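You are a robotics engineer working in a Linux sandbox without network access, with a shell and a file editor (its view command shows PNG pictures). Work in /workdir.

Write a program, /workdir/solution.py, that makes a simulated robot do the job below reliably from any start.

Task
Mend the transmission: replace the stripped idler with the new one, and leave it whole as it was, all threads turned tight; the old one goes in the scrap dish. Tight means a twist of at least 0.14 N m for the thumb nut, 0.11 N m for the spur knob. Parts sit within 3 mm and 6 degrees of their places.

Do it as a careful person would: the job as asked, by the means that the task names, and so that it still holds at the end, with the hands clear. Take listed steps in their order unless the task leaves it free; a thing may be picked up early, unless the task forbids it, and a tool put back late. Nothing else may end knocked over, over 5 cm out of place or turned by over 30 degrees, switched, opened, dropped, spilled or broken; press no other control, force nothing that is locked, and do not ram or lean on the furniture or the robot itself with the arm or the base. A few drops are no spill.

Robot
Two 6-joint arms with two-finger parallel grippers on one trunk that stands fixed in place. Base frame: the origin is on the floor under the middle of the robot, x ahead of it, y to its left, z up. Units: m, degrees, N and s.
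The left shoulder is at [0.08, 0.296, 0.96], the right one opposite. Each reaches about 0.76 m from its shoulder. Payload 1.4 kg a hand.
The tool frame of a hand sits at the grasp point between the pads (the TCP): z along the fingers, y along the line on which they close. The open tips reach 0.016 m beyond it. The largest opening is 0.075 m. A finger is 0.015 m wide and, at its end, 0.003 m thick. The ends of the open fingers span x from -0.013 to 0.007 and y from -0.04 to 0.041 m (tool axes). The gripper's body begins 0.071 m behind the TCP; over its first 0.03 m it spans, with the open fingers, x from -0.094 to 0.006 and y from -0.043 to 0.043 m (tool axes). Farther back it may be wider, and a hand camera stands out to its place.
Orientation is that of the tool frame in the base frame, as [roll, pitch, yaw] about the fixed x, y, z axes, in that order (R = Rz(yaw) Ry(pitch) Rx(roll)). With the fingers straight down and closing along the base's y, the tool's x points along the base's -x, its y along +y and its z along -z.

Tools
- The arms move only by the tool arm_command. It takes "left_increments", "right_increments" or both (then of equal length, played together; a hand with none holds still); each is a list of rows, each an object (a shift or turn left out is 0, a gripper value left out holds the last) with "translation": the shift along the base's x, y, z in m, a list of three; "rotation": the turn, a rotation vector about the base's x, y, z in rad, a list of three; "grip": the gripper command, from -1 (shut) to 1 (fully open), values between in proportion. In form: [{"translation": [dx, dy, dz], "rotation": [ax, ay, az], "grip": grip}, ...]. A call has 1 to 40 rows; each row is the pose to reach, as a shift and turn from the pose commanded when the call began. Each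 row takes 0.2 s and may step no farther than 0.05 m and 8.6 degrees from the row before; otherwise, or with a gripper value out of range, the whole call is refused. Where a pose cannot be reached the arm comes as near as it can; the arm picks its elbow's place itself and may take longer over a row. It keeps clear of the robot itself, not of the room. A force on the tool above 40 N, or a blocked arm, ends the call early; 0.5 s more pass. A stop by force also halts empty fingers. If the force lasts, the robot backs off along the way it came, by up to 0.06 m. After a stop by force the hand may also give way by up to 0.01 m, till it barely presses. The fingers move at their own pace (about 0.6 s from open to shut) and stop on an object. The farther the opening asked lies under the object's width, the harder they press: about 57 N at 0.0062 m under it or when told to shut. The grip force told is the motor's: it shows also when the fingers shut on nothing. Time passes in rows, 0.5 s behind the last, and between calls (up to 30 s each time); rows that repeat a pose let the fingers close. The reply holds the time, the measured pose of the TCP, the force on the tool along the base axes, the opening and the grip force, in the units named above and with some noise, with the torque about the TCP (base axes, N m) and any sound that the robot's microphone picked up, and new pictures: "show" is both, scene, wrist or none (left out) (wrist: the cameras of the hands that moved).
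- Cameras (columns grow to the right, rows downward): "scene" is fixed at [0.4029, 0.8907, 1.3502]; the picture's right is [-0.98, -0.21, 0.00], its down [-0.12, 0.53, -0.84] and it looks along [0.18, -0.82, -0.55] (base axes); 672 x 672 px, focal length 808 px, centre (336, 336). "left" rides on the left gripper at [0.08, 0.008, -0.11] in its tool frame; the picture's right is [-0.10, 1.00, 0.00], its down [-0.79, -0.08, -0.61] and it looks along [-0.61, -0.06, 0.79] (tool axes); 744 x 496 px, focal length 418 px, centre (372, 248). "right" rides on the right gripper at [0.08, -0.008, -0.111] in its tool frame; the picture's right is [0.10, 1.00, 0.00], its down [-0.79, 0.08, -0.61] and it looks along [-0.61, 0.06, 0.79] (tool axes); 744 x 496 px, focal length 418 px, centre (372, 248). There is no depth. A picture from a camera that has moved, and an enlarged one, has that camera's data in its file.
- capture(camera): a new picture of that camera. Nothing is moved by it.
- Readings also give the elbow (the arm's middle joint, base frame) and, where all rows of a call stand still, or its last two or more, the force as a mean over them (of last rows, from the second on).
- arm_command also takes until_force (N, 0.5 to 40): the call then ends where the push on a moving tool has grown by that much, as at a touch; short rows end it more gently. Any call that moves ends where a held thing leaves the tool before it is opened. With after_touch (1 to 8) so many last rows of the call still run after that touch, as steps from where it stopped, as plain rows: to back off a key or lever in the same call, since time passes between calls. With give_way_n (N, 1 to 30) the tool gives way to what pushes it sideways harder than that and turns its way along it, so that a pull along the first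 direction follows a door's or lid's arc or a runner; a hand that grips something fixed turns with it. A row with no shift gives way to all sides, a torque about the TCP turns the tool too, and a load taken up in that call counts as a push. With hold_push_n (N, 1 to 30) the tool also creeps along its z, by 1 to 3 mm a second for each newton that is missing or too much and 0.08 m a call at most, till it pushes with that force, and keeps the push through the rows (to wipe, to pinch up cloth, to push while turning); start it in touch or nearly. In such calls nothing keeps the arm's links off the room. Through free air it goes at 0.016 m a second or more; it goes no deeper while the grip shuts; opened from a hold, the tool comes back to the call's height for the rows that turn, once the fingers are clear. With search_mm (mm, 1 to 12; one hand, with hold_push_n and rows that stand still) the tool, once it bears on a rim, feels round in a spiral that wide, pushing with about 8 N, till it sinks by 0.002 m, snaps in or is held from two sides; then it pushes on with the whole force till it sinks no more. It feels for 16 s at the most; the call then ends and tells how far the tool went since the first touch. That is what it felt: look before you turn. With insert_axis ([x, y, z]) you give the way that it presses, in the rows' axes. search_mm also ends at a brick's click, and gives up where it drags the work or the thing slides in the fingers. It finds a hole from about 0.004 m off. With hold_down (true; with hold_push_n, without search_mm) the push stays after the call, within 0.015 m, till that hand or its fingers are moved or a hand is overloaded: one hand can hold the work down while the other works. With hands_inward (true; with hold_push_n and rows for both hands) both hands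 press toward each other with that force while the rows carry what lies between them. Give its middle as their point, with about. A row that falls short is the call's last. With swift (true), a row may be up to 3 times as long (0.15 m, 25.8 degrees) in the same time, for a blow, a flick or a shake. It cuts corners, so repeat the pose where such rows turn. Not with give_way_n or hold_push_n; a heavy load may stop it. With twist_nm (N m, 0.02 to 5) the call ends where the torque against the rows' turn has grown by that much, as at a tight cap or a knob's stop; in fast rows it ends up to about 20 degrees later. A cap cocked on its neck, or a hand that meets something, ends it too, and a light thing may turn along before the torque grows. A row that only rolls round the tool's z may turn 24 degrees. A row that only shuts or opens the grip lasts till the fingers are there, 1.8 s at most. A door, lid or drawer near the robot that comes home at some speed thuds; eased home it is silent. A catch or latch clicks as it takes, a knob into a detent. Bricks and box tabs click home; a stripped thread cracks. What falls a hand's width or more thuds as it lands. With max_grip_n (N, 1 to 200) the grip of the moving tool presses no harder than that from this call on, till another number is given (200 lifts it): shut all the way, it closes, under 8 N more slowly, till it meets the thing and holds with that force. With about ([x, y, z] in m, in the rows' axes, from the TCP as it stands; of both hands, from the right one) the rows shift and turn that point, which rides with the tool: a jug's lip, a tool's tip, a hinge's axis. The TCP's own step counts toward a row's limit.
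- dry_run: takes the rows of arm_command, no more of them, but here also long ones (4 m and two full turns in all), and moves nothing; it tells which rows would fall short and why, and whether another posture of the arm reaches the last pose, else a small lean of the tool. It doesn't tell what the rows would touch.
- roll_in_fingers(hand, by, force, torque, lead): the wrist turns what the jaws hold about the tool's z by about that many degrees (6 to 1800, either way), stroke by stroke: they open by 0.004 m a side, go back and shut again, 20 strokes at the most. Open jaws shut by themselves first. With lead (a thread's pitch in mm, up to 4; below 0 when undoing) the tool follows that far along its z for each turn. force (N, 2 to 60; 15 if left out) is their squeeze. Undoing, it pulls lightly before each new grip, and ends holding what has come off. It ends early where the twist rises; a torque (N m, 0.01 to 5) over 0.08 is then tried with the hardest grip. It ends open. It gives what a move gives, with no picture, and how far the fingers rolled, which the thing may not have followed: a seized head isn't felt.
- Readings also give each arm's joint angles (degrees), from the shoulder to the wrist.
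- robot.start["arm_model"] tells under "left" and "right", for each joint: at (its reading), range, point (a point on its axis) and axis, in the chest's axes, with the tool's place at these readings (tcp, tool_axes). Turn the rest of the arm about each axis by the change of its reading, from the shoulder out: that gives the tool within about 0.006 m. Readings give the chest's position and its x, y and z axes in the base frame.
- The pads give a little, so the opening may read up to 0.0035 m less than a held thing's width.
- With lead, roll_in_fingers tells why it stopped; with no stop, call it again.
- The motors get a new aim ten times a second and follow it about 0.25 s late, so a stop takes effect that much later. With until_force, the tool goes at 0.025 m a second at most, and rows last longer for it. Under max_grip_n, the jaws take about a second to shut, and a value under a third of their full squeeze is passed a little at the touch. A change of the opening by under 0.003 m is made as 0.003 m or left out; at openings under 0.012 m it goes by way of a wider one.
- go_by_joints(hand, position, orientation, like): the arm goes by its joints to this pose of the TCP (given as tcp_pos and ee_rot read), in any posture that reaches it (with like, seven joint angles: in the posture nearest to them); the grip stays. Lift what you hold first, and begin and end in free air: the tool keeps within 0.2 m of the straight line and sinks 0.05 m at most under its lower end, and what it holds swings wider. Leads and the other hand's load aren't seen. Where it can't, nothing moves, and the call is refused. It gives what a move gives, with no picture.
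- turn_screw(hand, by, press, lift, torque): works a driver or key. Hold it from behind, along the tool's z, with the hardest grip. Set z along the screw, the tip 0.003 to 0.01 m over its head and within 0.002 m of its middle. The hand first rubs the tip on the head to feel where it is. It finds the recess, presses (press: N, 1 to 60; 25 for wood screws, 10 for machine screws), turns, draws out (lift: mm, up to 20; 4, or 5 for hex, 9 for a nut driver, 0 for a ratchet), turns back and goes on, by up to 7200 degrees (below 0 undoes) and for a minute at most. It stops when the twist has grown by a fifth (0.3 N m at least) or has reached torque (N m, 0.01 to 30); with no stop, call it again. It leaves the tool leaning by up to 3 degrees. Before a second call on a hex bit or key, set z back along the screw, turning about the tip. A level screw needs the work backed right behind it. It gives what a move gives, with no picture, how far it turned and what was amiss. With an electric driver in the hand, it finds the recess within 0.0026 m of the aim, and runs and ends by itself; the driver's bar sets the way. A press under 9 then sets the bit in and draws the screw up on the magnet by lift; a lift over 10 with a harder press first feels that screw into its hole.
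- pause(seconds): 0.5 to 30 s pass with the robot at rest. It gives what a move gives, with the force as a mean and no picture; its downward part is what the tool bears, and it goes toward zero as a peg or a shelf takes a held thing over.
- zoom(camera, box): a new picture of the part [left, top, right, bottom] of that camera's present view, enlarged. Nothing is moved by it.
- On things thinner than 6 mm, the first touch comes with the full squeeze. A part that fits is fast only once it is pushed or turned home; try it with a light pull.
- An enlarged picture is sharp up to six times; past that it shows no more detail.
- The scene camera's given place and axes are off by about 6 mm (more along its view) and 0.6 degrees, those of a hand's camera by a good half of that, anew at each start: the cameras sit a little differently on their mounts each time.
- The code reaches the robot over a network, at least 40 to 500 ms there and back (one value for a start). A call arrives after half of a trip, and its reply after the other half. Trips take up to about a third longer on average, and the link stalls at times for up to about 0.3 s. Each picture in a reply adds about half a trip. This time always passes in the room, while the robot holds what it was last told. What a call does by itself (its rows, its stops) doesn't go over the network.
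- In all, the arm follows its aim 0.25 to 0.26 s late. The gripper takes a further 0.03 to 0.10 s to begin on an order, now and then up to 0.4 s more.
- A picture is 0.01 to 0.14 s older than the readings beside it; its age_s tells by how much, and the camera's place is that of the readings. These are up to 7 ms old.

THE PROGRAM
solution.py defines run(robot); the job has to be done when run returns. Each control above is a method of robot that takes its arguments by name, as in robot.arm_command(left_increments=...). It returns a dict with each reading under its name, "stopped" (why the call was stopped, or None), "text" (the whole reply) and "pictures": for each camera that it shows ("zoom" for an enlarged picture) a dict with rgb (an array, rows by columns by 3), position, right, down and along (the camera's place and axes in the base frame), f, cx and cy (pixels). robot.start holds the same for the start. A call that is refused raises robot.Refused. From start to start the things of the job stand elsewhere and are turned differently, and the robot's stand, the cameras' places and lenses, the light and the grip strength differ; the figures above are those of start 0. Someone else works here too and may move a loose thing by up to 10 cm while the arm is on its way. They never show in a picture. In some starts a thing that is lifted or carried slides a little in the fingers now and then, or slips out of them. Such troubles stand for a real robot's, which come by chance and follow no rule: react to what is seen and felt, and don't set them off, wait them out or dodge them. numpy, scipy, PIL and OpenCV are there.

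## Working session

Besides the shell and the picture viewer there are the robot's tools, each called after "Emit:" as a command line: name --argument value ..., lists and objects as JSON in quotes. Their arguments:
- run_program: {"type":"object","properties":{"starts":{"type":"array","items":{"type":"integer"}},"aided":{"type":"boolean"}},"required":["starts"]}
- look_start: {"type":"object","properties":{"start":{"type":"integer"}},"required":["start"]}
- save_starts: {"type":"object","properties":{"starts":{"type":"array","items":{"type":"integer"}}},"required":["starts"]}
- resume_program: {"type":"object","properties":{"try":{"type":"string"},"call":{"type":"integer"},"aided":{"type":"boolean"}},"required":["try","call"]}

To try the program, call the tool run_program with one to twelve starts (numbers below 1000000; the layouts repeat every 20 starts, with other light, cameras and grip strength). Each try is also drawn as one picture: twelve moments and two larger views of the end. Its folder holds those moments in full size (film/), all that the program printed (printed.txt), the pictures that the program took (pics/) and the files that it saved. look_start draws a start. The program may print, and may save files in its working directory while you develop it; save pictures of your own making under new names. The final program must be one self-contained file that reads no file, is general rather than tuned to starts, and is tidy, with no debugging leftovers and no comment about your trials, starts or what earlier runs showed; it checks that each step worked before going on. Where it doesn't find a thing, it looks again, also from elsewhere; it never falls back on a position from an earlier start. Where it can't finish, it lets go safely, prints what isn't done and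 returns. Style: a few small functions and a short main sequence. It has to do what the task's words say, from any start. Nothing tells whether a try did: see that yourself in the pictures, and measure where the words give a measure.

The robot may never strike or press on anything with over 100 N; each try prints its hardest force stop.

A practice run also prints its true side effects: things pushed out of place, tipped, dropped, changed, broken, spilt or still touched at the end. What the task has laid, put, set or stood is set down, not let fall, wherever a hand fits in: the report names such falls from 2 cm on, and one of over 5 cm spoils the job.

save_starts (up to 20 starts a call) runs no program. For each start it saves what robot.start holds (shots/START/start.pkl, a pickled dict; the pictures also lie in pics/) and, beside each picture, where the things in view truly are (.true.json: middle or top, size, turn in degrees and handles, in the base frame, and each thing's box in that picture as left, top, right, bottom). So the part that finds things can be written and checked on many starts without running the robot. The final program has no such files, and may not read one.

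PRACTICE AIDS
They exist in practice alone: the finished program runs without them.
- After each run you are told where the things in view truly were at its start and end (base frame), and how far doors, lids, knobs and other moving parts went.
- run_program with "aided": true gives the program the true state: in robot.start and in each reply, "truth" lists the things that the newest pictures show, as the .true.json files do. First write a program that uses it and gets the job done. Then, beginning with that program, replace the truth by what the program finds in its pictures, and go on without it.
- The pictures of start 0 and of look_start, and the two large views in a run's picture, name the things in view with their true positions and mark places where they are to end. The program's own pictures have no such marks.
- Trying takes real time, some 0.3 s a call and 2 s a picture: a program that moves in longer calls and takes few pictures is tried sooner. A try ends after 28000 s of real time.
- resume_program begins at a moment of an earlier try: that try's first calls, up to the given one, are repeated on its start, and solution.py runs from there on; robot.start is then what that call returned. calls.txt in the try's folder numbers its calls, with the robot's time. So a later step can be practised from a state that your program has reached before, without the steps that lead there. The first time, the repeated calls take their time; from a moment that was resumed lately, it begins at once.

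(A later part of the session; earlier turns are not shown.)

```bash
cd /workdir; cat dev/vis.py dev/things.py
```

```text
"""Replaces the stripped idler of the transmission and puts the transmission together again.

Shapes are given in mm; all else is in m. Poses are 4 x 4 matrices in the gearbox's frame, whose origin lies on the
table under the middle of the cover, with y toward the shaft and z up.
"""
from itertools import islice

import cv2
import numpy as np
from scipy.spatial.transform import Rotation

MM = 1e-3
X, Y, Z = np.eye(3)
inv, norm = np.linalg.inv, np.linalg.norm


class Mishap(Exception):
    """A step went wrong in a way that another try may mend."""


# ---------------------------------------------------------------- poses

def pose(position=(0, 0, 0), rotation=np.eye(3)):
    matrix = np.eye(4)
    matrix[:3, :3], matrix[:3, 3] = rotation, position
    return matrix


def turn(vector):
    return Rotation.from_rotvec(vector).as_matrix()


def turn_of(matrix):
    return Rotation.from_matrix(matrix[:3, :3]).as_rotvec()


def spin(degrees):
    return pose(rotation=turn(Z * np.radians(degrees)))


def spin_of(matrix):
    return np.degrees(np.arctan2(-matrix[0, 1], matrix[1, 1]))


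def apply(matrix, points):
    return np.asarray(points) @ matrix[:3, :3].T + matrix[:3, 3]


def shifted(matrix, by):
    return pose(by) @ matrix


def turned(matrix, about, degrees):
    return pose(about) @ spin(degrees) @ pose(-about) @ matrix


def gap(start, end):
    return np.r_[end[:3, 3] - start[:3, 3], turn_of(end @ inv(start))]


def moved(matrix, by):
    return pose(matrix[:3, 3] + by[:3], turn(by[3:]) @ matrix[:3, :3])


# ---------------------------------------------------------------- shapes

WOOD, GREY, BLACK, RED, BLUE, WHITE, HOLE, BRASS, SHINY = range(9)
# lightness, red against green, yellow against blue
COLOURS = np.array([(0, .2, .55), (0, 0, 0), (-1.2, 0, 0), (-.6, 1.6, .8), (-.8, -.7, -1.1),
                    (.2, 0, .05), (-1.8, 0, 0), (-.5, .3, .9), (np.nan,) * 3])


class Prism:
    """An upright convex solid with the colours of its top and its sides. If not sharp, it only hides others."""

    def __init__(self, outline, low, high, top, side=None, sharp=True):
        self.outline, self.low, self.high = np.array(outline) * MM, low * MM, high * MM
        self.top, self.side, self.sharp = top, top if side is None else side, sharp
        self.sides = np.roll(self.outline, -1, 0) - self.outline
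        outward = self.sides[:, ::-1] * (1, -1) / norm(self.sides, axis=1)[:, None]
        self.normals = np.vstack([Z, -Z, np.c_[outward, np.zeros(len(outward))]])
        self.offsets = np.r_[self.high, -self.low, (outward * self.outline).sum(1)]

    def placed(self, place):
        outline = apply(place, np.c_[self.outline, np.zeros(len(self.outline))])[:, :2]
        return Prism(outline / MM, (self.low + place[2, 3]) / MM, (self.high + place[2, 3]) / MM,
                     self.top, self.side, self.sharp)

    def corners(self):
        return np.vstack([np.c_[self.outline, np.full(len(self.outline), z)] for z in (self.low, self.high)])

    def covers(self, points, margin):
        """Whether any of the points lies in the solid, under it or within the margin of that."""
        return np.delete(points @ self.normals.T - self.offsets < margin, 1, axis=1).all(1).any()

    def hit(self, eye, rays):
        """How far along each ray the solid is met, and the colour there."""
        rate = rays @ self.normals.T
        reach = (self.offsets - self.normals @ eye) / np.where(rate == 0, 1e-12, rate)
        entry = np.where(rate < 0, reach, -np.inf)
        near, far = entry.max(1), np.where(rate >= 0, reach, np.inf).min(1)
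        return np.where((near < far) & (near > 0), near, np.inf), np.where(entry.argmax(1) == 0, self.top, self.side)

    def edges(self, eye, spacing):
        """Points on the rims and on the upright contours, with their directions."""
        lengths = norm(self.sides, axis=1)
        ends = np.cumsum(lengths)
        along = np.linspace(0, ends[-1], max(12, int(ends[-1] / spacing)), endpoint=False) + 1e-4
        i = np.searchsorted(ends, along)
        way = self.sides[i] / lengths[i, None]
        rim = self.outline[i] + way * (along - ends[i] + lengths[i])[:, None]
        levels = (self.high, self.low) if self.high - self.low > 0.5 * MM else (self.high,)
        rows = [np.c_[rim, np.full(len(rim), z), way, np.zeros(len(rim))] for z in levels]
        facing = self.normals[2:] @ eye > self.offsets[2:]
        heights = np.arange(self.low + spacing / 2, self.high, spacing)
        rows += [[*corner, z, *Z] for corner in self.outline[facing != np.roll(facing, 1)] for z in heights]
        return np.vstack(rows)


SIGNS = ((1, 1), (-1, 1), (-1, -1), (1, -1))


def block(x, y, half_x, half_y, *rest, radius=0., **more):
    steps = np.linspace(0, 90, 5) if radius else [45]
    return Prism([(x + sx * (half_x - radius) + radius * np.cos(a), y + sy * (half_y - radius) + radius * np.sin(a))
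                  for k, (sx, sy) in enumerate(SIGNS) for a in np.radians(np.add(steps, 90 * k))], *rest, **more)


def disc(x, y, radius, *rest, sides=32, **more):
    angles = np.linspace(0, 2 * np.pi, sides, endpoint=False)
    return Prism(np.c_[x + radius * np.cos(angles), y + radius * np.sin(angles)], *rest, **more)


def mark(x, y, radius, z, colour=SHINY, sides=40):
    return disc(x, y, radius, z, z + 0.02, colour, sides=sides)


def gear(teeth, height, colour):
    flank = np.array([(-1.3, 1.03, 0), (0, 0.76, 0), (1, 0.36, 0)]) + X * teeth / 2
    tooth = np.vstack([flank * (1, -1, 1), flank[::-1]])
    return [disc(0, 0, teeth / 2 - 1.2, 0, height, colour, SHINY, sharp=False),
            *(Prism(apply(spin(360 * k / teeth), tooth)[:, :2], 0, height, colour, SHINY) for k in range(teeth))]


def cast(solids, eye, rays, ground):
    hits = [solid.hit(eye, rays) for solid in solids]
    depth, colour = np.array([h[0] for h in hits]), np.array([h[1] for h in hits])
    first = depth.argmin(0), np.arange(len(rays))
    return depth[first], np.where(np.isfinite(depth[first]), colour[first], ground)


# ---------------------------------------------------------------- pictures

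class Picture:
    def __init__(self, shot):
        self.rgb, self.f = shot['rgb'], shot['f']
        self.centre = np.array([shot['cx'], shot['cy']]) - 0.5
        axes = np.c_[shot['right'], shot['down'], shot['along']]
        self.pose = pose(shot['position'], Rotation.from_matrix(axes).as_matrix())
        smooth = cv2.GaussianBlur(self.rgb.astype(np.float32), (0, 0), 0.8)
        r, g, b = np.moveaxis(smooth / (smooth.mean(2, keepdims=True) + 20), 2, 0)
        light = np.sqrt(smooth.mean(2) / np.percentile(smooth.mean(2), 70))
        self.features = np.dstack([2.5 * light, r - g, (r + g) / 2 - b]).astype(np.float32)
        self.free = np.ones(self.rgb.shape[:2], np.uint8)

    def project(self, points):
        return self.f * points[..., :2] / np.maximum(points[..., 2:], 1e-3) + self.centre

    def rays(self, pixels):
        pixels = np.asarray(pixels, float)
        return np.concatenate([(pixels - self.centre) / self.f, np.ones_like(pixels[..., :1])], -1)

    def at_height(self, pixel, height):
        ray = self.pose[:3, :3] @ self.rays(pixel)
        return self.pose[:3, 3] + ray * (height - self.pose[2, 3]) / min(ray[2], -1e-3)

    def sample(self, image, pixels):
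        pixels = pixels.astype(np.float32)
        return cv2.remap(image, pixels[..., 0], pixels[..., 1], cv2.INTER_LINEAR, borderMode=cv2.BORDER_REPLICATE)

    def shows(self, pixels, margin=3):
        inside = ((pixels > margin) & (pixels < np.array(self.free.shape[::-1]) - margin - 1)).all(-1)
        return inside & (self.sample(self.free, pixels.reshape(1, -1, 2))[0] > 0).reshape(inside.shape)

    def hide(self, points):
        """Masks the hull of points that are given in the camera's frame."""
        hull = cv2.convexHull(np.round(self.project(points).clip(-1e4, 1e4)).astype(np.int32))
        cv2.fillConvexPoly(self.free, hull, 0)
        cv2.polylines(self.free, [hull], True, 0, int(4 + self.f / 100))

    def across(self, view, edges):
        """Where edge points appear, and the picture's direction across each."""
        at = self.project(apply(view, edges[:, :3]))
        way = self.project(apply(view, edges[:, :3] + 1e-4 * edges[:, 3:6])) - at
        return at, way[:, ::-1] * (1, -1) / (norm(way, axis=1)[:, None] + 1e-9)

    def colours(self):
        """The colour of each pixel, judged against the wood that fills most of the picture's upper half."""
        level = np.log(cv2.GaussianBlur(self.rgb.astype(np.float32), (0, 0), 1.) + 8)
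        half = len(level) // 2
        r, g, b = np.moveaxis(level - np.median(level[:half][self.free[:half] > 0], axis=0), 2, 0)
        light, red, yellow = (r + g + b) / 3, r - g, (r + g) / 2 - b
        return np.select([red > 0.45, (yellow < -0.9) & (red < -0.4), (light < -0.3) & (yellow > 0.05), light < -0.65,
                          yellow < -0.22], [RED, BLUE, BRASS, BLACK, WHITE], WOOD)


def seen_edges(picture, view, solids, ground):
    """Model edges that should show: point, direction, and the change of colour across them."""
    eye = inv(view)[:3, 3]
    spacing = np.clip(5 * norm(eye) / picture.f, 0.6 * MM, 3 * MM)
    edges = np.vstack([solid.edges(eye, spacing) for solid in solids if solid.sharp])
    at, normal = picture.across(view, edges)
    keep = picture.shows(at)
    keep[keep] = cast(solids, eye, edges[keep, :3] - eye, ground)[0] > 0.997
    edges, at, normal = edges[keep], at[keep], normal[keep]
    before, after = (cast(solids, eye, picture.rays(at + s * normal) @ view[:3, :3], ground)[1] for s in (-1, 1))
    change = COLOURS[after] - COLOURS[before]
    return np.c_[edges, change / (norm(change, axis=1)[:, None] + 1e-9)][change.any(1)]


def edge_strength(slopes, change):
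    signed = (slopes * np.nan_to_num(change)).sum(-1)
    return np.where(np.isnan(change[..., 0]), norm(slopes, axis=-1), signed)


def match(picture, view, edges, reach):
    """For each edge point the offset in pixels of the likeliest edge in the picture, and its weight."""
    at, normal = picture.across(view, edges)
    steps = np.arange(-reach - 2, reach + 3)
    line, along = at[:, None] + steps[:, None] * normal[:, None], normal[:, None, ::-1] * (1, -1)
    profile = sum(picture.sample(picture.features, line + s * along) for s in (-1.5, 0, 1.5)) / 3
    strength = edge_strength(profile[:, 2:] - profile[:, :-2], edges[:, None, 6:])
    left, mid, right = strength[:, :-2], strength[:, 1:-1], strength[:, 2:]
    merit = np.where((mid >= left) & (mid > right), mid, 0) * np.exp(-(steps[2:-2] / reach) ** 2)
    best = np.arange(len(edges)), merit.argmax(1)
    left, mid, right = left[best], mid[best], right[best]
    offset = steps[2:-2][best[1]] + np.clip((right - left) / (2 * (2 * mid - left - right) + 1e-9), -1, 1)
    return at, normal, offset, np.clip((mid - 0.03) / 0.08, 0, 1) * (merit[best] > 0) * picture.shows(at)


def best_shift(picture, view, edges, reach):
    """Turns the camera to the shift of the picture at which the model's edges match best; gives the score too."""
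    if len(edges) < 20:
        return -1, view
    at, normal = picture.across(view, edges)
    step = max(1., reach / 16)
    smooth = cv2.GaussianBlur(picture.features, (0, 0), step)
    line = np.arange(-reach, reach + 1, step)
    shifts = np.stack(np.meshgrid(line, line), -1).reshape(-1, 2)
    pick = slice(None, None, 1 + len(at) // 300)
    before, after = (picture.sample(smooth, (at + s * step * normal)[pick, None] + shifts) for s in (-1, 1))
    score = np.tanh(edge_strength(after - before, edges[pick, None, 6:]) / 0.3).mean(0)
    shift = shifts[(score - 0.03 * (norm(shifts, axis=1) / reach) ** 2).argmax()]
    old, new = picture.rays([at.mean(0), at.mean(0) + shift])
    return score.max(), pose(rotation=turn(np.cross(old, new) / norm(old) / norm(new))) @ view


def fit(picture, edges_from, guesses, pivot, spread, search):
    """The pose of a model in the camera's frame, and the share of its edges that were found.

    spread is how far a guess may be off (m, and rad about the pivot); search is the same in pixels.
    """
    starts = [(*best_shift(picture, guess, edges_from(guess), search), guess) for guess in guesses]
    _, view, guess = max(starts, key=lambda start: start[0])
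    prior = np.diag(np.repeat(spread, 3) ** -2.)
    for reach in (10, 10, 7, 5, 4, 3, 3):
        if reach in (10, 4):
            edges = edges_from(view)
        if len(edges) < 20:
            return guess, 0.
        at, normal, offset, weight = match(picture, view, edges, reach)
        points, centre = apply(view, edges[:, :3]), apply(view, pivot)
        rate = np.c_[normal, -(normal * points[:, :2]).sum(1) / points[:, 2]] * (picture.f / points[:, 2:])
        rate = np.c_[rate, np.cross(points - centre, rate)]
        drift = np.r_[centre - apply(guess, pivot), turn_of(view @ inv(guess))]
        step = np.zeros(6)
        for scale in (reach, reach / 2, reach / 3, reach / 4):
            trust = 0.1 * weight / (1 + ((offset - rate @ step) / scale) ** 2) ** 2
            step = np.linalg.solve(rate.T * trust @ rate + prior, rate.T @ (trust * offset) - prior @ drift)
        view = pose(centre + step[:3], turn(step[3:])) @ pose(-centre) @ view
    return view, np.mean((weight > 0.3) & (abs(offset - rate @ step) < 1.5))


def locate(picture, solids, guesses, spread, search, ground=WOOD):
    """Fits solids to the picture from guesses at their pose, which may be off sideways by search (m)."""
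    pivot = Z * max(solid.high for solid in solids) * 0.7
    views = [inv(picture.pose) @ guess for guess in guesses]
    view, share = fit(picture, lambda view: seen_edges(picture, view, solids, ground), views, pivot, spread,
                      search * picture.f / norm(apply(views[0], pivot)))
    trace('locate', picture=picture, solids=solids, guesses=guesses, view=view, share=share, pivot=pivot, spread=spread, search=search, ground=ground)  # dev
    return picture.pose @ view, share


def blobs(picture, colour, height, radius, on_wood=True):
    """Points of the table above which a patch of about this colour and size shows."""
    colours, seen, kernel = picture.colours(), picture.free > 0, np.ones((5, 5))
    mask = cv2.morphologyEx(((colours == colour) & seen).astype(np.uint8), cv2.MORPH_CLOSE, kernel)
    count, labels, stats, middles = cv2.connectedComponentsWithStats(mask)
    for label in range(1, count):
        point = picture.at_height(middles[label], height)
        depth = apply(inv(picture.pose), point)[2]
        if depth < 0.6 and 0.1 < stats[label, cv2.CC_STAT_AREA] * (depth / picture.f / radius) ** 2 / np.pi < 2.5:
            ring = (cv2.dilate((labels == label).astype(np.uint8), kernel, iterations=3) > mask) & seen
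            if not on_wood or 2 * np.isin(colours[ring], (WOOD, BRASS)).sum() > ring.sum():
                yield point * (1, 1, 0)


# ---------------------------------------------------------------- the things

SHAFT = [disc(0, 30, radius, 24, top, SHINY, sides=12, sharp=False) for radius, top in ((7.5, 49), (5.5, 59), (3, 73))]
BASE = [block(0, -2, 45.7, 103.7, 0, 7.5, GREY, WOOD), block(0, -5, 39.5, 26.6, 9, 15.8, RED),
        block(0, -5, 27.2, 52.7, 9.3, 24.5, BLACK, radius=6.5), block(0, 0, 9.7, 79.6, 9.3, 24.5, BLACK),
        *(mark(35 * a, 93 * b - 2, 1.5, 10.8, HOLE, sides=12) for a, b in SIGNS),
        *(disc(0, y, 3, 24, 56, SHINY, sides=12, sharp=False) for y in (70, -70)), *SHAFT,
        disc(0, -29, 23, 22, 32.2, BRASS, sides=16, sharp=False), disc(0, -29, 10, 32, 41.2, BRASS, sides=12, sharp=False)]
HEXAGON = [mark(0, 0, 9.4, 13.97), mark(0, 0, 6.08, 14, sides=6)]


class Thing:
    """A shape about the middle of its foot, the turn after which it is the same again, and where it was last."""
    oblong, fitted, place = False, False, None

    def __init__(self, name):
        self.name, self.corners = name, np.vstack([solid.corners() for solid in self.solids])
        self.radius, self.height = norm(self.corners[:, :2], axis=1).max(), self.corners[:, 2].max()

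    def placed(self):
        return [solid.placed(self.place) for solid in self.solids]


class Dish(Thing):
    colour, oblong, solids = RED, True, [block(0, 0, 45, 60, 0, 25, RED, radius=8)]


class Part(Thing):
    """A part of the transmission.

    detail is its shape from close by, post the height at which its foot meets what it slides onto, grasp the height
    of the pads above its foot, and yaws are the hand's yaws that have room at its seat.
    """
    likeness, teeth, period, twist, rock, yaws = 0.5, 0, 0, 0, 7, range(-90, 46, 15)

    def __init__(self, name, y, z, fitted=True, angle=0):
        super().__init__(name)
        self.seat = pose(np.array([0, y, z]) * MM) @ spin(angle)
        self.fitted, self.place = fitted, self.seat if fitted else None


class Knob(Part):
    colour, twist, post, grasp, width, opening = RED, 0.17, 73 * MM, 8 * MM * Z, 22.6 * MM, 37 * MM
    solids = [disc(0, 0, 11.6, 0, 12.3, RED), disc(0, 0, 8.4, 12.3, 14, RED)]
    detail = [mark(0, 0, 11.3, 12.5), mark(0, 0, 8.4, 14)]


class Spur(Part):
    colour, teeth, post, grasp, width, opening = BLUE, 45, 59 * MM, 13 * MM * Z, 17.3 * MM, 32 * MM
    period, yaws = 60, (-60,)
    solids = [disc(0, 0, 22.5, 0, 6, BLUE), disc(0, 0, 10, 6, 14, BLUE)]
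    detail = [*gear(45, 6, BLUE), disc(0, 0, 10, 6, 13.5, BLUE, sharp=False), HEXAGON[0]]


class Nut(Part):
    colour, twist, post, grasp, width, opening = WHITE, 0.2, 56 * MM, 10.5 * MM * Z, 18.7 * MM, 33 * MM
    solids = [disc(0, 0, 9.5, 4.3, 14.9, WHITE, WOOD), mark(0, 0, 3.25, 15, HOLE)]
    detail = [mark(0, 0, 9.25, 14.97), mark(0, 0, 3.25, 15)]


class Cover(Part):
    colour, post, grasp, width, opening = BLACK, 56 * MM, 13 * MM * Z, 54.6 * MM, 69 * MM
    oblong, period, rock, yaws = True, 360, 2, (-90,)
    solids = detail = [block(0, -5, 27.2, 52.7, 0.5, 20.1, BLACK, radius=6.5), block(0, 0, 9.7, 79.6, 0.5, 21, BLACK)]


class Idler(Part):
    teeth, post, grasp, width, opening = 28, 39 * MM, 17.5 * MM * Z, 14 * MM, 22 * MM
    period, rock, yaws = 360 / 28, 4, (-87,)

    def __init__(self, name, colour, fitted, likeness):
        self.colour, self.likeness = colour, likeness
        self.solids = [disc(0, 0, 14.2, 0, 10, colour), disc(0, 0, 7.5, 10, 18.9, colour), mark(0, 0, 3.1, 19, HOLE)]
        self.detail = [*gear(28, 10, colour), disc(0, 0, 7.5, 10, 18.4, colour, sharp=False),
                       mark(0, 0, 5.54, 18.97), mark(0, 0, 3.1, 19)]
        super().__init__(name, 7, 22.2, fitted, self.period / 2)


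def make_parts():
    return [Knob('spur knob', 30, 63), Spur('spur gear', 30, 49), Nut('left thumb nut', 70, 46),
            Nut('right thumb nut', -70, 46), Cover('cover', 0, 25),
            Idler('stripped idler', BRASS, True, 0.35), Idler('new idler', WHITE, False, 0.5)]
```

```bash
cd /workdir; cat dev/arm.py dev/main.py dev/trace.py
```

```text
# ---------------------------------------------------------------- the arm

TABLE = 0.74  # a first guess at the table's height; the gearbox gives the true one
OPEN = 0.075
STIFFNESS = np.array([80, 80, 80, 30, 10, 10])  # of the joints, in N m per rad
GRASP = np.array([-0.5, 0, 10.5]) * MM  # the middle of the pads' ends, in the tool's axes
# A finger's contour as its camera sees it, and its root, in the tool's axes with y counted from the pad.
FINGER = np.array([(-31, 0, -18.8), (-24.5, 0, -8.5), (-19, 0, .3), (-9.5, 0, 11.6), (-5, 0, 15.8), (5, 0, 16),
                   (5, 3.1, 16), (5, 7.5, -9), (5, 13.8, -25.6), (5, 20.4, -42)]) * MM
ROOT = np.array([(-60, 0, -60), (5, 26, -58)]) * MM
BODY = np.array([(x, y, -55) for x in (-94, -69, -44, -19, 6) for y in range(-90, 91, 15)]) * MM
CAMERA = np.array([(x, y, -90) for x in range(20, 111, 15) for y in range(-30, 31, 15)]) * MM


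def hand_at(point, yaw, lean):
    """The tool's pose with its pads on a point, its fingers leaning forward about their closing line."""
    axes = turn(Z * np.radians(yaw)) @ turn(Y * np.radians(180 - lean))
    return pose(point - axes @ GRASP, axes)


def increment(start, end):
    way = gap(start, end)
    return {'translation': way[:3].tolist(), 'rotation': way[3:].tolist()}


def finger_edges(width):
    rows = []
    for side in (-1, 1):
        line = (FINGER + Y * width / 2) * (1, side, 1)
        for a, b in zip(line, line[1:]):
            count = int(norm(b - a) / (0.8 * MM))
            rows += [[*(a + (b - a) * (i + .5) / count), *(side * (b - a) / norm(b - a)), 1, 0, 0] for i in range(count)]
    return np.array(rows)


class Arm:
    """One arm, with what its camera has shown of the joints' errors. Its poses are true ones, not readings."""

    def __init__(self, robot, side):
        self.robot, self.side = robot, side
        model, chest = robot.start['arm_model'][side], np.array(robot.start['chest position'])
        self.joints = [i for i, axis in enumerate(model['axis']) if any(axis)]
        self.rest, self.limits = (np.radians(model[key])[self.joints] for key in ('at', 'range'))
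        self.points, self.axes = np.array(model['point'])[self.joints] + chest, np.array(model['axis'])[self.joints]
        self.rest_pose = pose(model['tcp'] + chest, Rotation.from_matrix(np.transpose(model['tool_axes'])).as_matrix())
        self.errors, self.box = np.zeros(6), pose(TABLE * Z)
        self.doubt = np.diag(np.r_[np.full(6, 0.03), 0.05, 0.05, 0.02, 0.1] ** 2)
        self.part, self.held, self.lean, self.caution = None, None, 0, 0.
        self.note(robot.start)
        self.command, self.aim = self.read, self.tool
        picture = Picture(robot.start['pictures'][side])
        self.f, self.size = picture.f, np.array(picture.free.shape[::-1])
        self.lens, self.knows_lens = inv(self.read) @ picture.pose, False
        self.find_lens(picture)

    def note(self, reply):
        self.reply = reply  # dev
        read = {key[len(self.side) + 1:]: value for key, value in reply.items() if key.startswith(self.side)}
        self.read = pose(read['tcp_pos'], Rotation.from_euler('xyz', read['ee_rot'], degrees=True).as_matrix())
        self.posture, self.angles = list(read['joint angles']), np.radians(read['joint angles'])[self.joints]
        self.width, self.push, self.twist = read['grip_width'], read['wrist_force'][2], read['ft_torque'][2]

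    def forward(self, angles):
        """The tool's pose in the base frame at these joint angles, and how it moves with each."""
        chain, points, axes = np.eye(4), [], []
        for point, axis, angle in zip(self.points, self.axes, angles - self.rest):
            points.append(apply(chain, point))
            axes.append(chain[:3, :3] @ axis)
            chain = chain @ pose(point, turn(axis * angle)) @ pose(-point)
        tool = chain @ self.rest_pose
        return tool, np.c_[np.cross(axes, tool[:3, 3] - points), axes].T

    def solve(self, target):
        """Joint angles for a pose, and whether they get there."""
        angles, scale = self.rest.copy(), np.repeat([1, 0.2], 3)
        for _ in range(20):
            tool, rate = self.forward(angles)
            miss, rate = gap(tool, self.box @ target) * scale, rate * scale[:, None]
            if norm(miss) < 1e-4:
                break
            step = np.linalg.solve(rate.T @ rate + 1e-4 * np.eye(6), rate.T @ miss)
            angles = np.clip(angles + step / max(1, 2 * abs(step).max()), *self.limits.T)
        return angles, norm(miss) < 1e-3

    def reaches(self, target, bend=42):
        """Whether the arm takes a pose well clear of the trunk, with its elbow bent and room left at each joint."""
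        points = apply(self.box @ target, [(0, 0, 0), (0.11, 0, -0.12), (-0.094, 0.06, -0.07), (-0.094, -0.06, -0.07)])
        if (points[:, 0] - [0.235, *np.where(points[1:, 2] < 0.89, 0.175, 0.135)]).min() < self.caution:
            return False
        angles, solved = self.solve(target)
        room = np.minimum(angles - self.errors - self.limits[:, 0], self.limits[:, 1] - angles + self.errors)
        return solved and room.min() > np.radians(5) + 2 * self.caution and angles[2] > np.radians(bend)

    def could_run(self, *targets):
        """Whether the robot tells that the arm would get through these poses."""
        if not all(self.solve(target)[1] for target in targets):
            return False
        rows = [increment(self.command, self.order(target, 0)) for target in targets]
        return 'fall short' not in self.robot.dry_run(**{self.side + '_increments': rows})['text']

    @property
    def tool(self):
        return inv(self.box) @ self.forward(self.angles + self.errors)[0] @ inv(self.forward(self.angles)[0]) @ self.read

    @property
    def load(self):
        return self.tool @ self.held

    def order(self, target, press):
        """The pose to command so that the tool truly gets to the target, and presses straight down there (N)."""
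        angles = self.solve(target)[0]
        tool, rate = self.forward(angles)
        return self.forward(angles - self.errors - press * rate[2] / STIFFNESS)[0] @ inv(tool) @ self.box @ target

    def go(self, *steps, speed=1., press=0., **options):
        """Runs through steps, each a pose for the tool or an opening of the jaws. True if twist_nm ended them."""
        rows, last = [], self.command
        for step in steps:
            if np.ndim(step):
                way, self.aim = gap(last, self.order(step, press)), step
                count = int(max(norm(way[:3]) / 0.04, norm(way[3:]) / 0.145) / speed) + 1
                rows += [(moved(last, way * (i + 1) / count), {}) for i in range(count)]
                last = rows[-1][0]
            else:
                rows.append((last, {'grip': 2 * step / OPEN - 1}))
        for first in range(0, len(rows), 40):
            batch = rows[first:first + 40]
            increments = [{**increment(self.command, at), **more} for at, more in batch]
            reply = self.robot.arm_command(**{self.side + '_increments': increments}, **options)
            self.note(reply)
            self.command = batch[-1][0]
            if reply['stopped'] or 'out of reach' in reply['text']:
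                self.command, self.aim = self.read, self.tool
                if 'torque grew' in reply['text']:
                    return True
                self.caution += 0 if reply['stopped'] else 8 * MM
                raise Mishap(f'the {self.side} arm ' + (reply['stopped'] or 'fell short'))
        if self.part and self.width < 0.6 * self.part.width:
            raise Mishap(f'the {self.part.name} is not in the fingers')
        return False

    def anchor(self):
        """Commands the present aim outright, so that later increments count from a known pose."""
        self.note(self.robot.go_by_joints(hand=self.side, position=self.command[:3, 3].tolist(), like=self.posture,
                                          orientation=Rotation.from_matrix(self.command[:3, :3]).as_euler('xyz', True).tolist()))

    def settle(self, target, within=MM, tries=12, axes=(1, 1, 0.6)):
        """Nudges the aim until the tool is at the target despite sag and friction."""
        for _ in range(tries):
            miss = gap(self.tool, target) * (*axes, 1, 1, 1)
            if norm(miss * np.repeat([1, 0.04], 3)) < within:
                break
            self.go(moved(self.aim, 0.55 * gap(self.tool, target) * (*np.sign(axes), 1, 1, 1)))

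    def look(self, around=None, radius=None):
        """A picture from the hand's camera, enlarged around a point if one is given, with the hand masked."""
        if around is None:
            reply = self.robot.capture(camera=self.side)
        else:
            point = apply(inv(self.tool @ self.lens), around)
            half = self.size * np.clip(self.f * radius / point[2] / self.size[1], 1 / 12, 1 / 2)
            middle = np.clip(self.f * point[:2] / point[2] + self.size / 2, half, self.size - half)
            reply = self.robot.zoom(camera=self.side, box=np.r_[middle - half, middle + half].round().astype(int).tolist())
        picture = Picture(next(iter(reply['pictures'].values())))
        if around is None and not self.knows_lens:
            self.find_lens(picture)
        picture.pose = self.tool @ self.lens
        picture.hide(apply(inv(self.lens), BODY))
        for side in (-1, 1):
            picture.hide(apply(inv(self.lens), (np.vstack([FINGER, ROOT]) + Y * self.width / 2) * (1, side, 1)))
        return picture

    def find_lens(self, picture):
        """Learns from the fingers' contours where the camera truly sits on the hand."""
        view, share = fit(picture, lambda view: finger_edges(self.width), [inv(self.lens)], GRASP, (4 * MM, 0.001), 40)
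        if share > 0.8:
            self.lens, self.knows_lens = inv(view), True

    def learn(self, seen):
        """Updates the joints' errors and the gearbox's pose from where the gearbox seems to be."""
        tool = self.box @ self.tool
        miss = gap(tool, self.box @ inv(seen) @ self.tool)
        rate = np.zeros((6, 10))
        rate[:, :6] = self.forward(self.angles + self.errors)[1]
        rate[:3, 6:9], rate[:, 9] = -np.eye(3), -np.r_[np.cross(Z, (tool - self.box)[:3, 3]), Z]
        doubt = self.doubt + np.diag(np.r_[np.full(6, 0.003), np.zeros(4)] ** 2)
        gain = doubt @ rate.T @ inv(rate @ doubt @ rate.T + np.diag(np.repeat([0.2 * MM, 0.002], 3) ** 2))
        step, self.doubt = gain @ miss, doubt - gain @ rate @ doubt
        self.errors, self.box = self.errors + step[:6], moved(self.box, np.r_[step[6:9], Z * step[9]])


# ---------------------------------------------------------------- the job

def recover(bench):
    """Lifts the hand clear after a mishap. A loose part that it still holds stays in it."""
    arm, part = bench.active, bench.active.part
    if part and not part.fitted and arm.width < 0.6 * part.width:
        part.fitted = norm(gap(part.seat, arm.load)[:2]) < 0.03
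        below = pose(arm.load[:3, 3] * (1, 1, 0)) @ spin(spin_of(arm.load))
        part.place, arm.part = shifted(part.seat, 2 * PLAY * Z) if part.fitted else below, None
    if not arm.part or part.fitted:
        arm.part = None
        arm.go(np.clip(arm.width + 0.012, 0.02, OPEN))
    arm.go(raised(arm.aim), speed=0.15)
    arm.anchor()


def attempt(bench, step, *things, tries=5):
    """Runs a step, anew after each mishap, and tells whether it worked."""
    for again in range(tries):
        try:
            if again:
                recover(bench)
            step(bench, *things)
            return True
        except (Mishap, bench.left.robot.Refused) as mishap:
            print(f'Trouble: {mishap}')
            say('MISHAP', mishap, arm=bench.active)  # dev
            bench.active.look()  # dev
            bench.active.robot.capture(camera='scene')  # dev
            truths('')  # dev
    return False


def withdraw(bench):
    """Sets down what is still held, and takes the hands clear."""
    arm = bench.active
    if arm.part:
        park(bench, arm.part, [(arm, arm.lean)])
    rest(arm)


def plan(bench):
    knob, spur, left_nut, right_nut, cover, old, new = bench.parts
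    return [('find the gearbox', find_gearbox), ('look over the table', survey),
            *((f'find the {thing.name}', search, thing) for thing in (new, bench.dish)),
            *((f'take off the {part.name}', lay_aside, part) for part in (knob, spur, left_nut, right_nut, cover)),
            (f'scrap the {old.name}', scrap, old),
            *((f'fit the {part.name}', refit, part) for part in (new, cover, left_nut, right_nut, spur, knob))]


def run(robot):
    bench = Bench(robot)
    steps = plan(bench)
    for done, (_, step, *things) in enumerate(steps):
        if skip(bench, done): continue  # dev
        if not attempt(bench, step, *things):
            print('Not done:', ', '.join(name for name, *_ in steps[done:]))
            print('FAILED at step', done)  # dev
            attempt(bench, recover, tries=1)
            break
    attempt(bench, withdraw)


# ---- development aids
import pickle, base64, zlib, time
np.set_printoptions(precision=1,suppress=True,linewidth=200)
TR=[]; NCALL=[0]; STEP=[0]; SPY=[None]; RESUME=None
def trace(kind,**k):
    p=k.pop('picture'); k['png']=cv2.imencode('.png',p.rgb[...,::-1])[1]; k['free']=cv2.imencode('.png',p.free)[1]; k['cam']=(p.f,p.centre,p.pose)
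    k['solids']=[dict(s.__dict__) for s in k['solids']]
    k['kind']=kind;k['call']=NCALL[0];k['step']=STEP[0];TR.append(k)
    g=min(k['guesses'],key=lambda g:norm(turn_of(p.pose@k['view']@inv(g)))); c=k['pivot']
    print(f"[{NCALL[0]}] #{len(TR)-1} n{len(k['solids'])} f{p.f:.0f} share {k['share']:.2f} d",(apply(p.pose@k['view'],c)-apply(g,c))*1e3,np.degrees(turn_of(p.pose@k['view']@inv(g))))
class Spy:
    def __init__(s,r): s.r=r; s.start=r.start; s.Refused=r.Refused; s.log=[]; s.truth={}; s.marks=[]; s.see(r.start)
    def see(s,o):
        if o.get('truth'): s.last=o['truth']
        for t in o.get('truth') or []:
            if 'cover' in t['name'] and 'origin' not in s.truth: s.truth['origin']=np.array([*t['centre'][:2],0.74])
    def __getattr__(s,n):
        f=getattr(s.r,n)
        def g(**k):
            o=f(**k); NCALL[0]+=1; s.see(o)
            s.log.append((NCALL[0],n,k,{a:b for a,b in o.items() if a not in('pictures',)}))
            if o.get('stopped'): print(f'[{NCALL[0]}] STOPPED',o['stopped'])
            for l in o['text'].split('\n'):
                if n not in ('zoom','capture','dry_run') and not l.startswith(('t:','left_','right_','left joints','right joints','chest','stop')): print(f'[{NCALL[0]}] text:',l[:300])
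            return o
        return g
def say(*a,arm=None):
    a=[round(float(x),1) if isinstance(x,(float,np.floating)) else x for x in a]
    if arm is not None:
        r=arm.reply; c=gap(arm.aim,arm.tool); s=arm.side
        a+=[f'| {s[0]} t{r["t"]:.0f} pads',apply(arm.tool,GRASP)*1e3,'lag',c[:3]*1e3,f'{np.degrees(c[5]):.1f} F',np.array(r[s+'_wrist_force']),f'Tz {arm.twist:.2f} w {arm.width*1e3:.1f} sq {r[s+"_grasp_force"]}']
    print(f'[{NCALL[0]}]',*a)
def err(_,thing,place=None):
    s=SPY[0]; place=thing.place if place is None else place
    if 'origin' not in s.truth: return ''
    key={'new idler':'idler','cover':'transmission cover'}.get(thing.name,'thumb nut' if 'nut' in thing.name else thing.name)
    c=apply(place,thing.height/2*Z)
    ts=sorted([t for t in s.last if t['name']==key],key=lambda t:norm(t['centre']-s.truth['origin']-c))
    if not ts: return 'no truth'
    return f"err {(c-(ts[0]['centre']-s.truth['origin']))*1e3} yaw {ts[0]['yaw']} tilt {ts[0]['tilt']}"
def truths(*names):
    s=SPY[0]
    if 'origin' in s.truth: print('   truth',*[f"{t['name']} {(t['centre']-s.truth['origin'])*1e3} {t['yaw']} {t['tilt']};" for t in s.last if 'centre' in t and any(n in t['name'] for n in names)])
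def checkpoint(bench,name):
    s=SPY[0]; things=[*bench.parts,bench.dish]
    arms=[{**{k:v for k,v in vars(a).items() if k not in('robot','part','reply')},'part':a.part and things.index(a.part),'reply':{k:v for k,v in a.reply.items() if k not in('pictures','arm_model')}} for a in bench.arms]
    state=dict(arms=arms,things=[{k:v for k,v in vars(t).items() if k in('fitted','place','seat')} for t in things],bare=bench.bare,active=bench.arms.index(bench.active),step=STEP[0],call=NCALL[0],truth=s.truth)
    s.marks.append((name,NCALL[0],STEP[0],pickle.dumps(state))); print(f'[{NCALL[0]}] == {name}')
def skip(bench,k):
    if RESUME and k<RESUME['step']: return True
    STEP[0]=k; checkpoint(bench,f'step {k}'); return False
_run,_Bench=run,Bench
def Bench(robot):
    if not RESUME: return _Bench(robot)
    b=_Bench.__new__(_Bench); b.parts,b.dish=make_parts(),Dish('scrap dish'); things=[*b.parts,b.dish]
    for t,d in zip(things,RESUME['things']): vars(t).update(d)
    b.arms=[]
    for d in RESUME['arms']:
        a=Arm.__new__(Arm); vars(a).update(d); a.robot=robot; a.part=None if d['part'] is None else things[d['part']]; b.arms.append(a)
    b.left,b.right=b.arms; b.bare=RESUME['bare']; b.active=b.arms[RESUME['active']]; NCALL[0]=RESUME['call']; robot.truth=RESUME['truth']; robot.last=[]
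    return b
def run(robot):
    s=SPY[0]=Spy(robot)
    import sys,io,traceback
    out=sys.stdout; sys.stdout=io.StringIO()
    try: _run(s)
    except Exception: traceback.print_exc(file=sys.stdout); print('FAILED at step',STEP[0])
    finally:
        txt=sys.stdout.getvalue(); sys.stdout=out; open('log.txt','w').write(txt)
        pickle.dump((TR,s.log,s.marks),open('trace.pkl','wb'))
        print('\n'.join(l[:110] for l in txt.split('\n') if any(w in l for w in ('MISHAP','FAILED','Error','text:')))[-700:])
```

```bash
cd /workdir; sed -n 1,310p dev/job.py
```

```text
# ---------------------------------------------------------------- the bench: getting about and finding things

CARRY = 0.105  # the pads' height at which a held part clears the gearbox
LEANS = (20, 25, 15, 30, 10, 35)
CELL = 5 * MM
GRID = np.stack(np.meshgrid(np.arange(-0.3, 0.2, CELL), np.arange(-0.4, 0.4, CELL), [0.], indexing='ij'), -1)[:, :, 0]
STATIONS = [np.array([x, y, TABLE]) for x in (0.44, 0.3, 0.58) for y in (0.15, -0.08, 0.36, -0.3)]  # base frame
MARGIN = 6 * MM * np.vstack([np.eye(3), -np.eye(3)])
SIGHT_LINE = np.array([0, -0.28, 1])  # the camera's ray through the part of its picture that the fingers leave free


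class Bench:
    def __init__(self, robot):
        self.left, self.right = self.arms = Arm(robot, 'left'), Arm(robot, 'right')
        self.active = self.right
        self.parts, self.dish = make_parts(), Dish('scrap dish')
        self.bare = np.zeros(GRID.shape[:2], bool)

    def gearbox(self):
        return BASE + [solid for part in self.parts if part.fitted for solid in part.placed()]

    def loose(self, but=None):
        apart = (but, self.left.part, self.right.part)
        return [thing for thing in (*self.parts, self.dish)
                if thing.place is not None and not thing.fitted and thing not in apart]

    def holder(self, part):
        return next((arm for arm in self.arms if arm.part is part), None)


def raised(hand, height=CARRY):
    return shifted(hand, Z * max(0, height - apply(hand, GRASP)[2]))


def can_work(arm, hand):
    return arm.reaches(hand) and arm.reaches(raised(hand), bend=28)


def can_just_work(arm, hand):
    sides = (shifted(hand, np.array([side, 0, -1]) * (5 * MM + arm.caution)) for side in (-1, 1))
    return arm.could_run(raised(arm.aim), raised(hand), *sides)


def travel(arm, target, *first):
    arm.go(raised(arm.aim), *first, raised(target), target)


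def rest(arm):
    travel(arm, inv(arm.box) @ hand_at(np.array([0.29, 0.45 if arm.side == 'left' else -0.45, TABLE + 0.2]), 0, 12))


def use(bench, arm):
    """Takes the other arm out of the way."""
    if bench.active is not arm:
        rest(bench.active)
        bench.active = arm
    return arm


def easy_yaws(arm, point, yaws=None):
    """Yaws for the hand at a point, the easiest for the arm first."""
    way = point - apply(inv(arm.box), arm.points[0])
    bearing = np.degrees(np.arctan2(way[1], way[0]))
    return sorted((yaw for yaw in yaws or range(-120, 121, 15) if abs(yaw - bearing) < 115),
                  key=lambda yaw: abs(yaw - 0.7 * bearing))


def viewpoint(arm, point, distance):
    """A pose from which the arm's camera sees a point of the table, or None."""
    for yaw in easy_yaws(arm, point)[:9]:
        for lean in (12, 20, 30, 3):
            hand = hand_at(np.zeros(3), yaw, lean)
            hand = shifted(hand, point - apply(hand @ arm.lens, distance * SIGHT_LINE / norm(SIGHT_LINE)))
            if apply(hand, GRASP)[2] >= CARRY and arm.reaches(hand):
                return hand
    return None


def hide(picture, points):
    picture.hide(apply(inv(picture.pose), points))


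def sight(bench, arm, rough=False):
    """Takes a picture. Where it shows the gearbox, the arm learns from it where its hand truly is."""
    picture = arm.look()
    if arm.part:
        hide(picture, apply(arm.load, [corner + side for corner in arm.part.corners for side in MARGIN]))
    if picture.shows(picture.project(apply(inv(picture.pose), BASE[2].corners()))).mean() > 0.2:
        spread, search = ((0.02, 0.06), 0.04) if rough else ((4 * MM, 0.015), 8 * MM)
        seen, share = locate(picture, bench.gearbox(), [np.eye(4)], spread, search)
        if share > 0.6:
            arm.learn(seen)
            picture.pose = arm.tool @ arm.lens
    return picture


def scan(bench, arm, rough=False):
    """Takes a picture and notes where it shows bare table."""
    picture = sight(bench, arm, rough)
    pixels = picture.project(apply(inv(picture.pose), GRID))
    steep = norm((GRID - picture.pose[:3, 3])[..., :2], axis=-1) < 1.8 * picture.pose[2, 3]
    wood = cv2.medianBlur((picture.colours() == WOOD).astype(np.uint8), 5)
    bench.bare = np.where(picture.shows(pixels) & steep, picture.sample(wood, pixels) > 0, bench.bare)
    return picture


def scan_at(bench, arm, point, distance, rough=False):
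    """Goes to scan a point of the table, if the arm can."""
    view = viewpoint(arm, np.array(point), distance)
    if view is None:
        return None
    travel(use(bench, arm), view)
    return scan(bench, arm, rough)


def find_gearbox(bench):
    arm, spur = use(bench, bench.left), bench.parts[1]
    for station in STATIONS:
        view = viewpoint(arm, apply(inv(arm.box), station), 0.36)
        if view is None:
            continue
        travel(arm, view)
        picture = arm.look()
        for point in blobs(picture, spur.colour, spur.seat[2, 3], spur.radius, on_wood=False):
            guesses = [pose(point) @ spin(yaw) @ pose(-spur.seat[:3, 3] * (1, 1, 0)) for yaw in range(0, 360, 15)]
            seen, share = locate(picture, bench.gearbox(), guesses, (0.01, 0.05), 0.015)
            if share > 0.7:
                level = pose(seen[:3, 3] * (1, 1, 0)) @ spin(spin_of(seen))
                arm.box, arm.aim = arm.box @ level, inv(level) @ arm.aim
                arm.learn(inv(level) @ seen)
                return
    raise Mishap('the gearbox was not found')


def survey(bench):
    """Has both arms look at the gearbox and at the table about it from several sides."""
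    left, right = bench.arms
    for point in ((-0.02, 0.16, 0), (-0.08, 0.03, 0)):
        scan_at(bench, left, point, 0.33)
    for point, yaw in (((-0.05, 0, 0.11), -20), ((0, 0.03, 0.11), -70)):
        for hand in [hand for lean in LEANS if left.reaches(hand := hand_at(np.array(point), yaw, lean))][:1]:
            travel(use(bench, left), hand)
            scan(bench, left)
    right.box, right.doubt[6:, 6:] = left.box, left.doubt[6:, 6:]
    right.aim = right.tool
    for distance in (0.5, 0.42, 0.34, 0.26):
        scan_at(bench, right, (0, -0.04, 0), distance, rough=True)


def spins(place, period, step):
    """Guesses at the turn of a thing that is the same again after its period."""
    return [place @ spin(angle) for angle in np.arange(-period / 2, period / 2 - 0.1, step)] if period else [place]


def inspect(arm, part, guess, spread, search, ground=WOOD, hidden=()):
    """The pose of a part from an enlarged picture, or None."""
    picture = arm.look(apply(guess, 0.7 * part.height * Z), part.radius + search + 4 * MM)
    for solid in hidden:
        hide(picture, solid.corners())
    pitch = part.teeth and 360 / part.teeth
    place, share = locate(picture, part.detail, spins(guess, pitch, pitch / 6), spread, search, ground)
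    if share < part.likeness:
        return None
    if isinstance(part, Spur):
        bore = locate(picture, HEXAGON, spins(place, 60, 10), (0.2 * MM, 0.03), 0.3 * MM)[0]
        place = place @ spin(spin_of(inv(place) @ bore))
    return place


def spot(bench, arm, picture, thing):
    """Notes where the picture shows a loose thing, and tells whether it does."""
    hide(picture, BASE[0].corners())
    hide(picture, np.vstack([solid.corners() for solid in bench.gearbox()[2:]]))
    for other in bench.loose(but=thing):
        if other.colour == thing.colour and other.radius < 0.03:
            hide(picture, apply(other.place, other.corners))
    turns = [spin(angle) for angle in (range(-90, 90, 12) if thing.oblong else [0])]
    before = spin(0 if thing.place is None else spin_of(thing.place))
    fits = [locate(picture, thing.solids, [pose(point) @ before @ more for more in turns], (6 * MM, 0.04),
                   0.6 * thing.radius) for point in blobs(picture, thing.colour, 0.7 * thing.height, thing.radius)]
    for place, share in sorted(fits, key=lambda found: -found[1]):
        if share > 0.55 and (thing.oblong or inspect(arm, thing, place, (6 * MM, 0.04), 4 * MM) is not None):
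            top = picture.project(apply(inv(picture.pose) @ place, thing.height * Z))
            thing.place = pose(picture.at_height(top, thing.height) * (1, 1, 0)) @ spin(spin_of(place))
            return True
    return False


def tour(bench, start):
    """A point of the table and then all stations, the nearest to it first."""
    stations = [apply(inv(bench.left.box), station) * (1, 1, 0) for station in STATIONS]
    return sorted([start, *stations], key=lambda point: norm(point - start))


def search(bench, thing):
    """Looks for a loose thing where it was last, then from station to station."""
    last = np.array([-0.05, -0.15, 0]) if thing.place is None else thing.place[:3, 3] * (1, 1, 0)
    for point in tour(bench, last):
        for arm in sorted(bench.arms, key=lambda arm: arm is not bench.active):
            picture = scan_at(bench, arm, point, 0.33)
            if picture and spot(bench, arm, picture, thing):
                say('found', thing.name, thing.place[:3, 3] * 1e3, spin_of(thing.place), err(bench, thing))  # dev
                return
            if picture:
                break
    raise Mishap(f'the {thing.name} was not found')


# ---------------------------------------------------------------- choosing how to hold

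def is_clear(bench, arm, hand, part, but):
    """Whether the open hand and its camera's view of the pads stay clear of all but the part and one more thing."""
    outline = np.vstack([finger_edges(part.opening)[::4, :3], BODY, CAMERA, np.linspace(GRASP, arm.lens[:3, 3], 30)[4:]])
    points = apply(hand, outline)
    solids = bench.gearbox() + [solid for thing in bench.loose(but=part) if thing is not but for solid in thing.placed()]
    return not any(solid.covers(points, 5 * MM) for solid in solids)


def stances(bench, ways, part, point, yaws=None, test=can_work, but=None):
    """Yields for each way (arm, lean) that has one a pose in which it holds the part with its foot on the point."""
    for arm, lean in ways:
        for yaw in yaws or easy_yaws(arm, point)[:11]:
            hand = hand_at(point + part.grasp, yaw, lean)
            if is_clear(bench, arm, hand, part, but) and test(arm, hand):
                yield arm, lean, hand
                break


def best_stances(bench, takers, *where, **more):
    """Easy stances, those of the takers first; failing these, one at the edge of an arm's reach."""
    easy = [(arm, lean) for lean in (*LEANS, 40) for arm in bench.arms if (arm, lean) not in takers]
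    edge = [(arm, lean) for lean in (0, 40, 10, 30) for arm in bench.arms]
    return (list(stances(bench, takers + easy, *where, **more))
            or list(islice(stances(bench, edge, *where, test=can_just_work, **more), 1)))


def grip_yaws(part):
    """The yaws from which a part with flats can be gripped, first the one that keeps its turn. Else None."""
    if part.period < 60:
        return None
    steps = sorted(range(-120, 121, part.period) if part.period < 360 else [0], key=abs)
    return [(spin_of(part.place) + part.yaws[0] + step + 180) % 360 - 180 for step in steps]


def seat_yaws(arm, lean, part):
    return [yaw for yaw in part.yaws if can_work(arm, hand_at(apply(part.seat, part.grasp), yaw, lean))]


def fitters(bench, part):
    """The ways (arm, lean) to work on the part at its seat, the best first."""
    counts = {lean: min(len(seat_yaws(bench.left, lean, part)), 8) for lean in LEANS}
    if not any(counts.values()):
        raise Mishap(f'the seat of the {part.name} is out of reach')
    return [(bench.left, lean) for lean in sorted(LEANS, key=lambda lean: -counts[lean])
            if counts[lean] > 0.6 * max(counts.values())]


def room(bench):
    """How far each point of the grid lies from all that is not bare table."""
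    free = cv2.distanceTransform(np.pad(bench.bare, 1).astype(np.uint8), cv2.DIST_L2, 5)[1:-1, 1:-1] * CELL
    for thing in bench.loose():
        free = np.minimum(free, norm(GRID - thing.place[:3, 3], axis=-1) - thing.radius)
    return free


def parking(bench, arm, part, takers):
    """A cell of the grid where the held part has room and one of the takers can reach it, and a yaw for the hand."""
    best = (-0.1, 0.05, 0) if takers[0][0] is arm else apply(inv(arm.box), (0.33, 0, TABLE))
    for margin in (25 * MM, 12 * MM):
        cells = [tuple(3 * cell) for cell in np.argwhere(room(bench)[::3, ::3] > part.radius + margin)]
        for cell in sorted(cells, key=lambda cell: norm(GRID[cell] - best)):
            for *_, hand in stances(bench, [(arm, arm.lean)], part, GRID[cell]):
                if any(stances(bench, takers[:3], part, GRID[cell])):
                    return cell, spin_of(hand)
    return None, None


# ---------------------------------------------------------------- picking up and setting down

SHUT = 0.


def close_in(arm, part, hand):
    """Lowers the open fingers about a part. On a gear their tips come to rest on its face."""
    above = shifted(hand, 0.013 * Z)
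    arm.go(above)
    arm.settle(above, 1.3 * MM)
    arm.go(shifted(arm.aim, -0.013 * Z), speed=0.15)
    arm.settle(hand, tries=8, axes=(1, 1, 0 if part.teeth else 0.6))
    if part.teeth:
        arm.go(shifted(arm.aim, -7 * MM * Z), speed=0.1)


def grip(arm, part, place):
    """Shuts the fingers on a part that stands at this place."""
    arm.go(SHUT, max_grip_n=50)
    say('grip', part.name, arm=arm)  # dev
    if abs(arm.width - part.width) > 2.5 * MM:
        raise Mishap(f'the fingers missed the {part.name}')
    held = inv(arm.tool) @ place
    arm.part, arm.held = part, shifted(held, -Y * apply(held, part.grasp)[1])


def check_grip(arm):
    """Looks how the part now sits in the fingers, and tells whether it was made out."""
    place = inspect(arm, arm.part, arm.load, (2 * MM, 0.05), 6 * MM, GREY)
    if place is not None:
        say('in hand', arm.part.name, gap(arm.load, place) * [1e3, 1e3, 1e3, 57.3, 57.3, 57.3], err(arm, arm.part, place))  # dev
```

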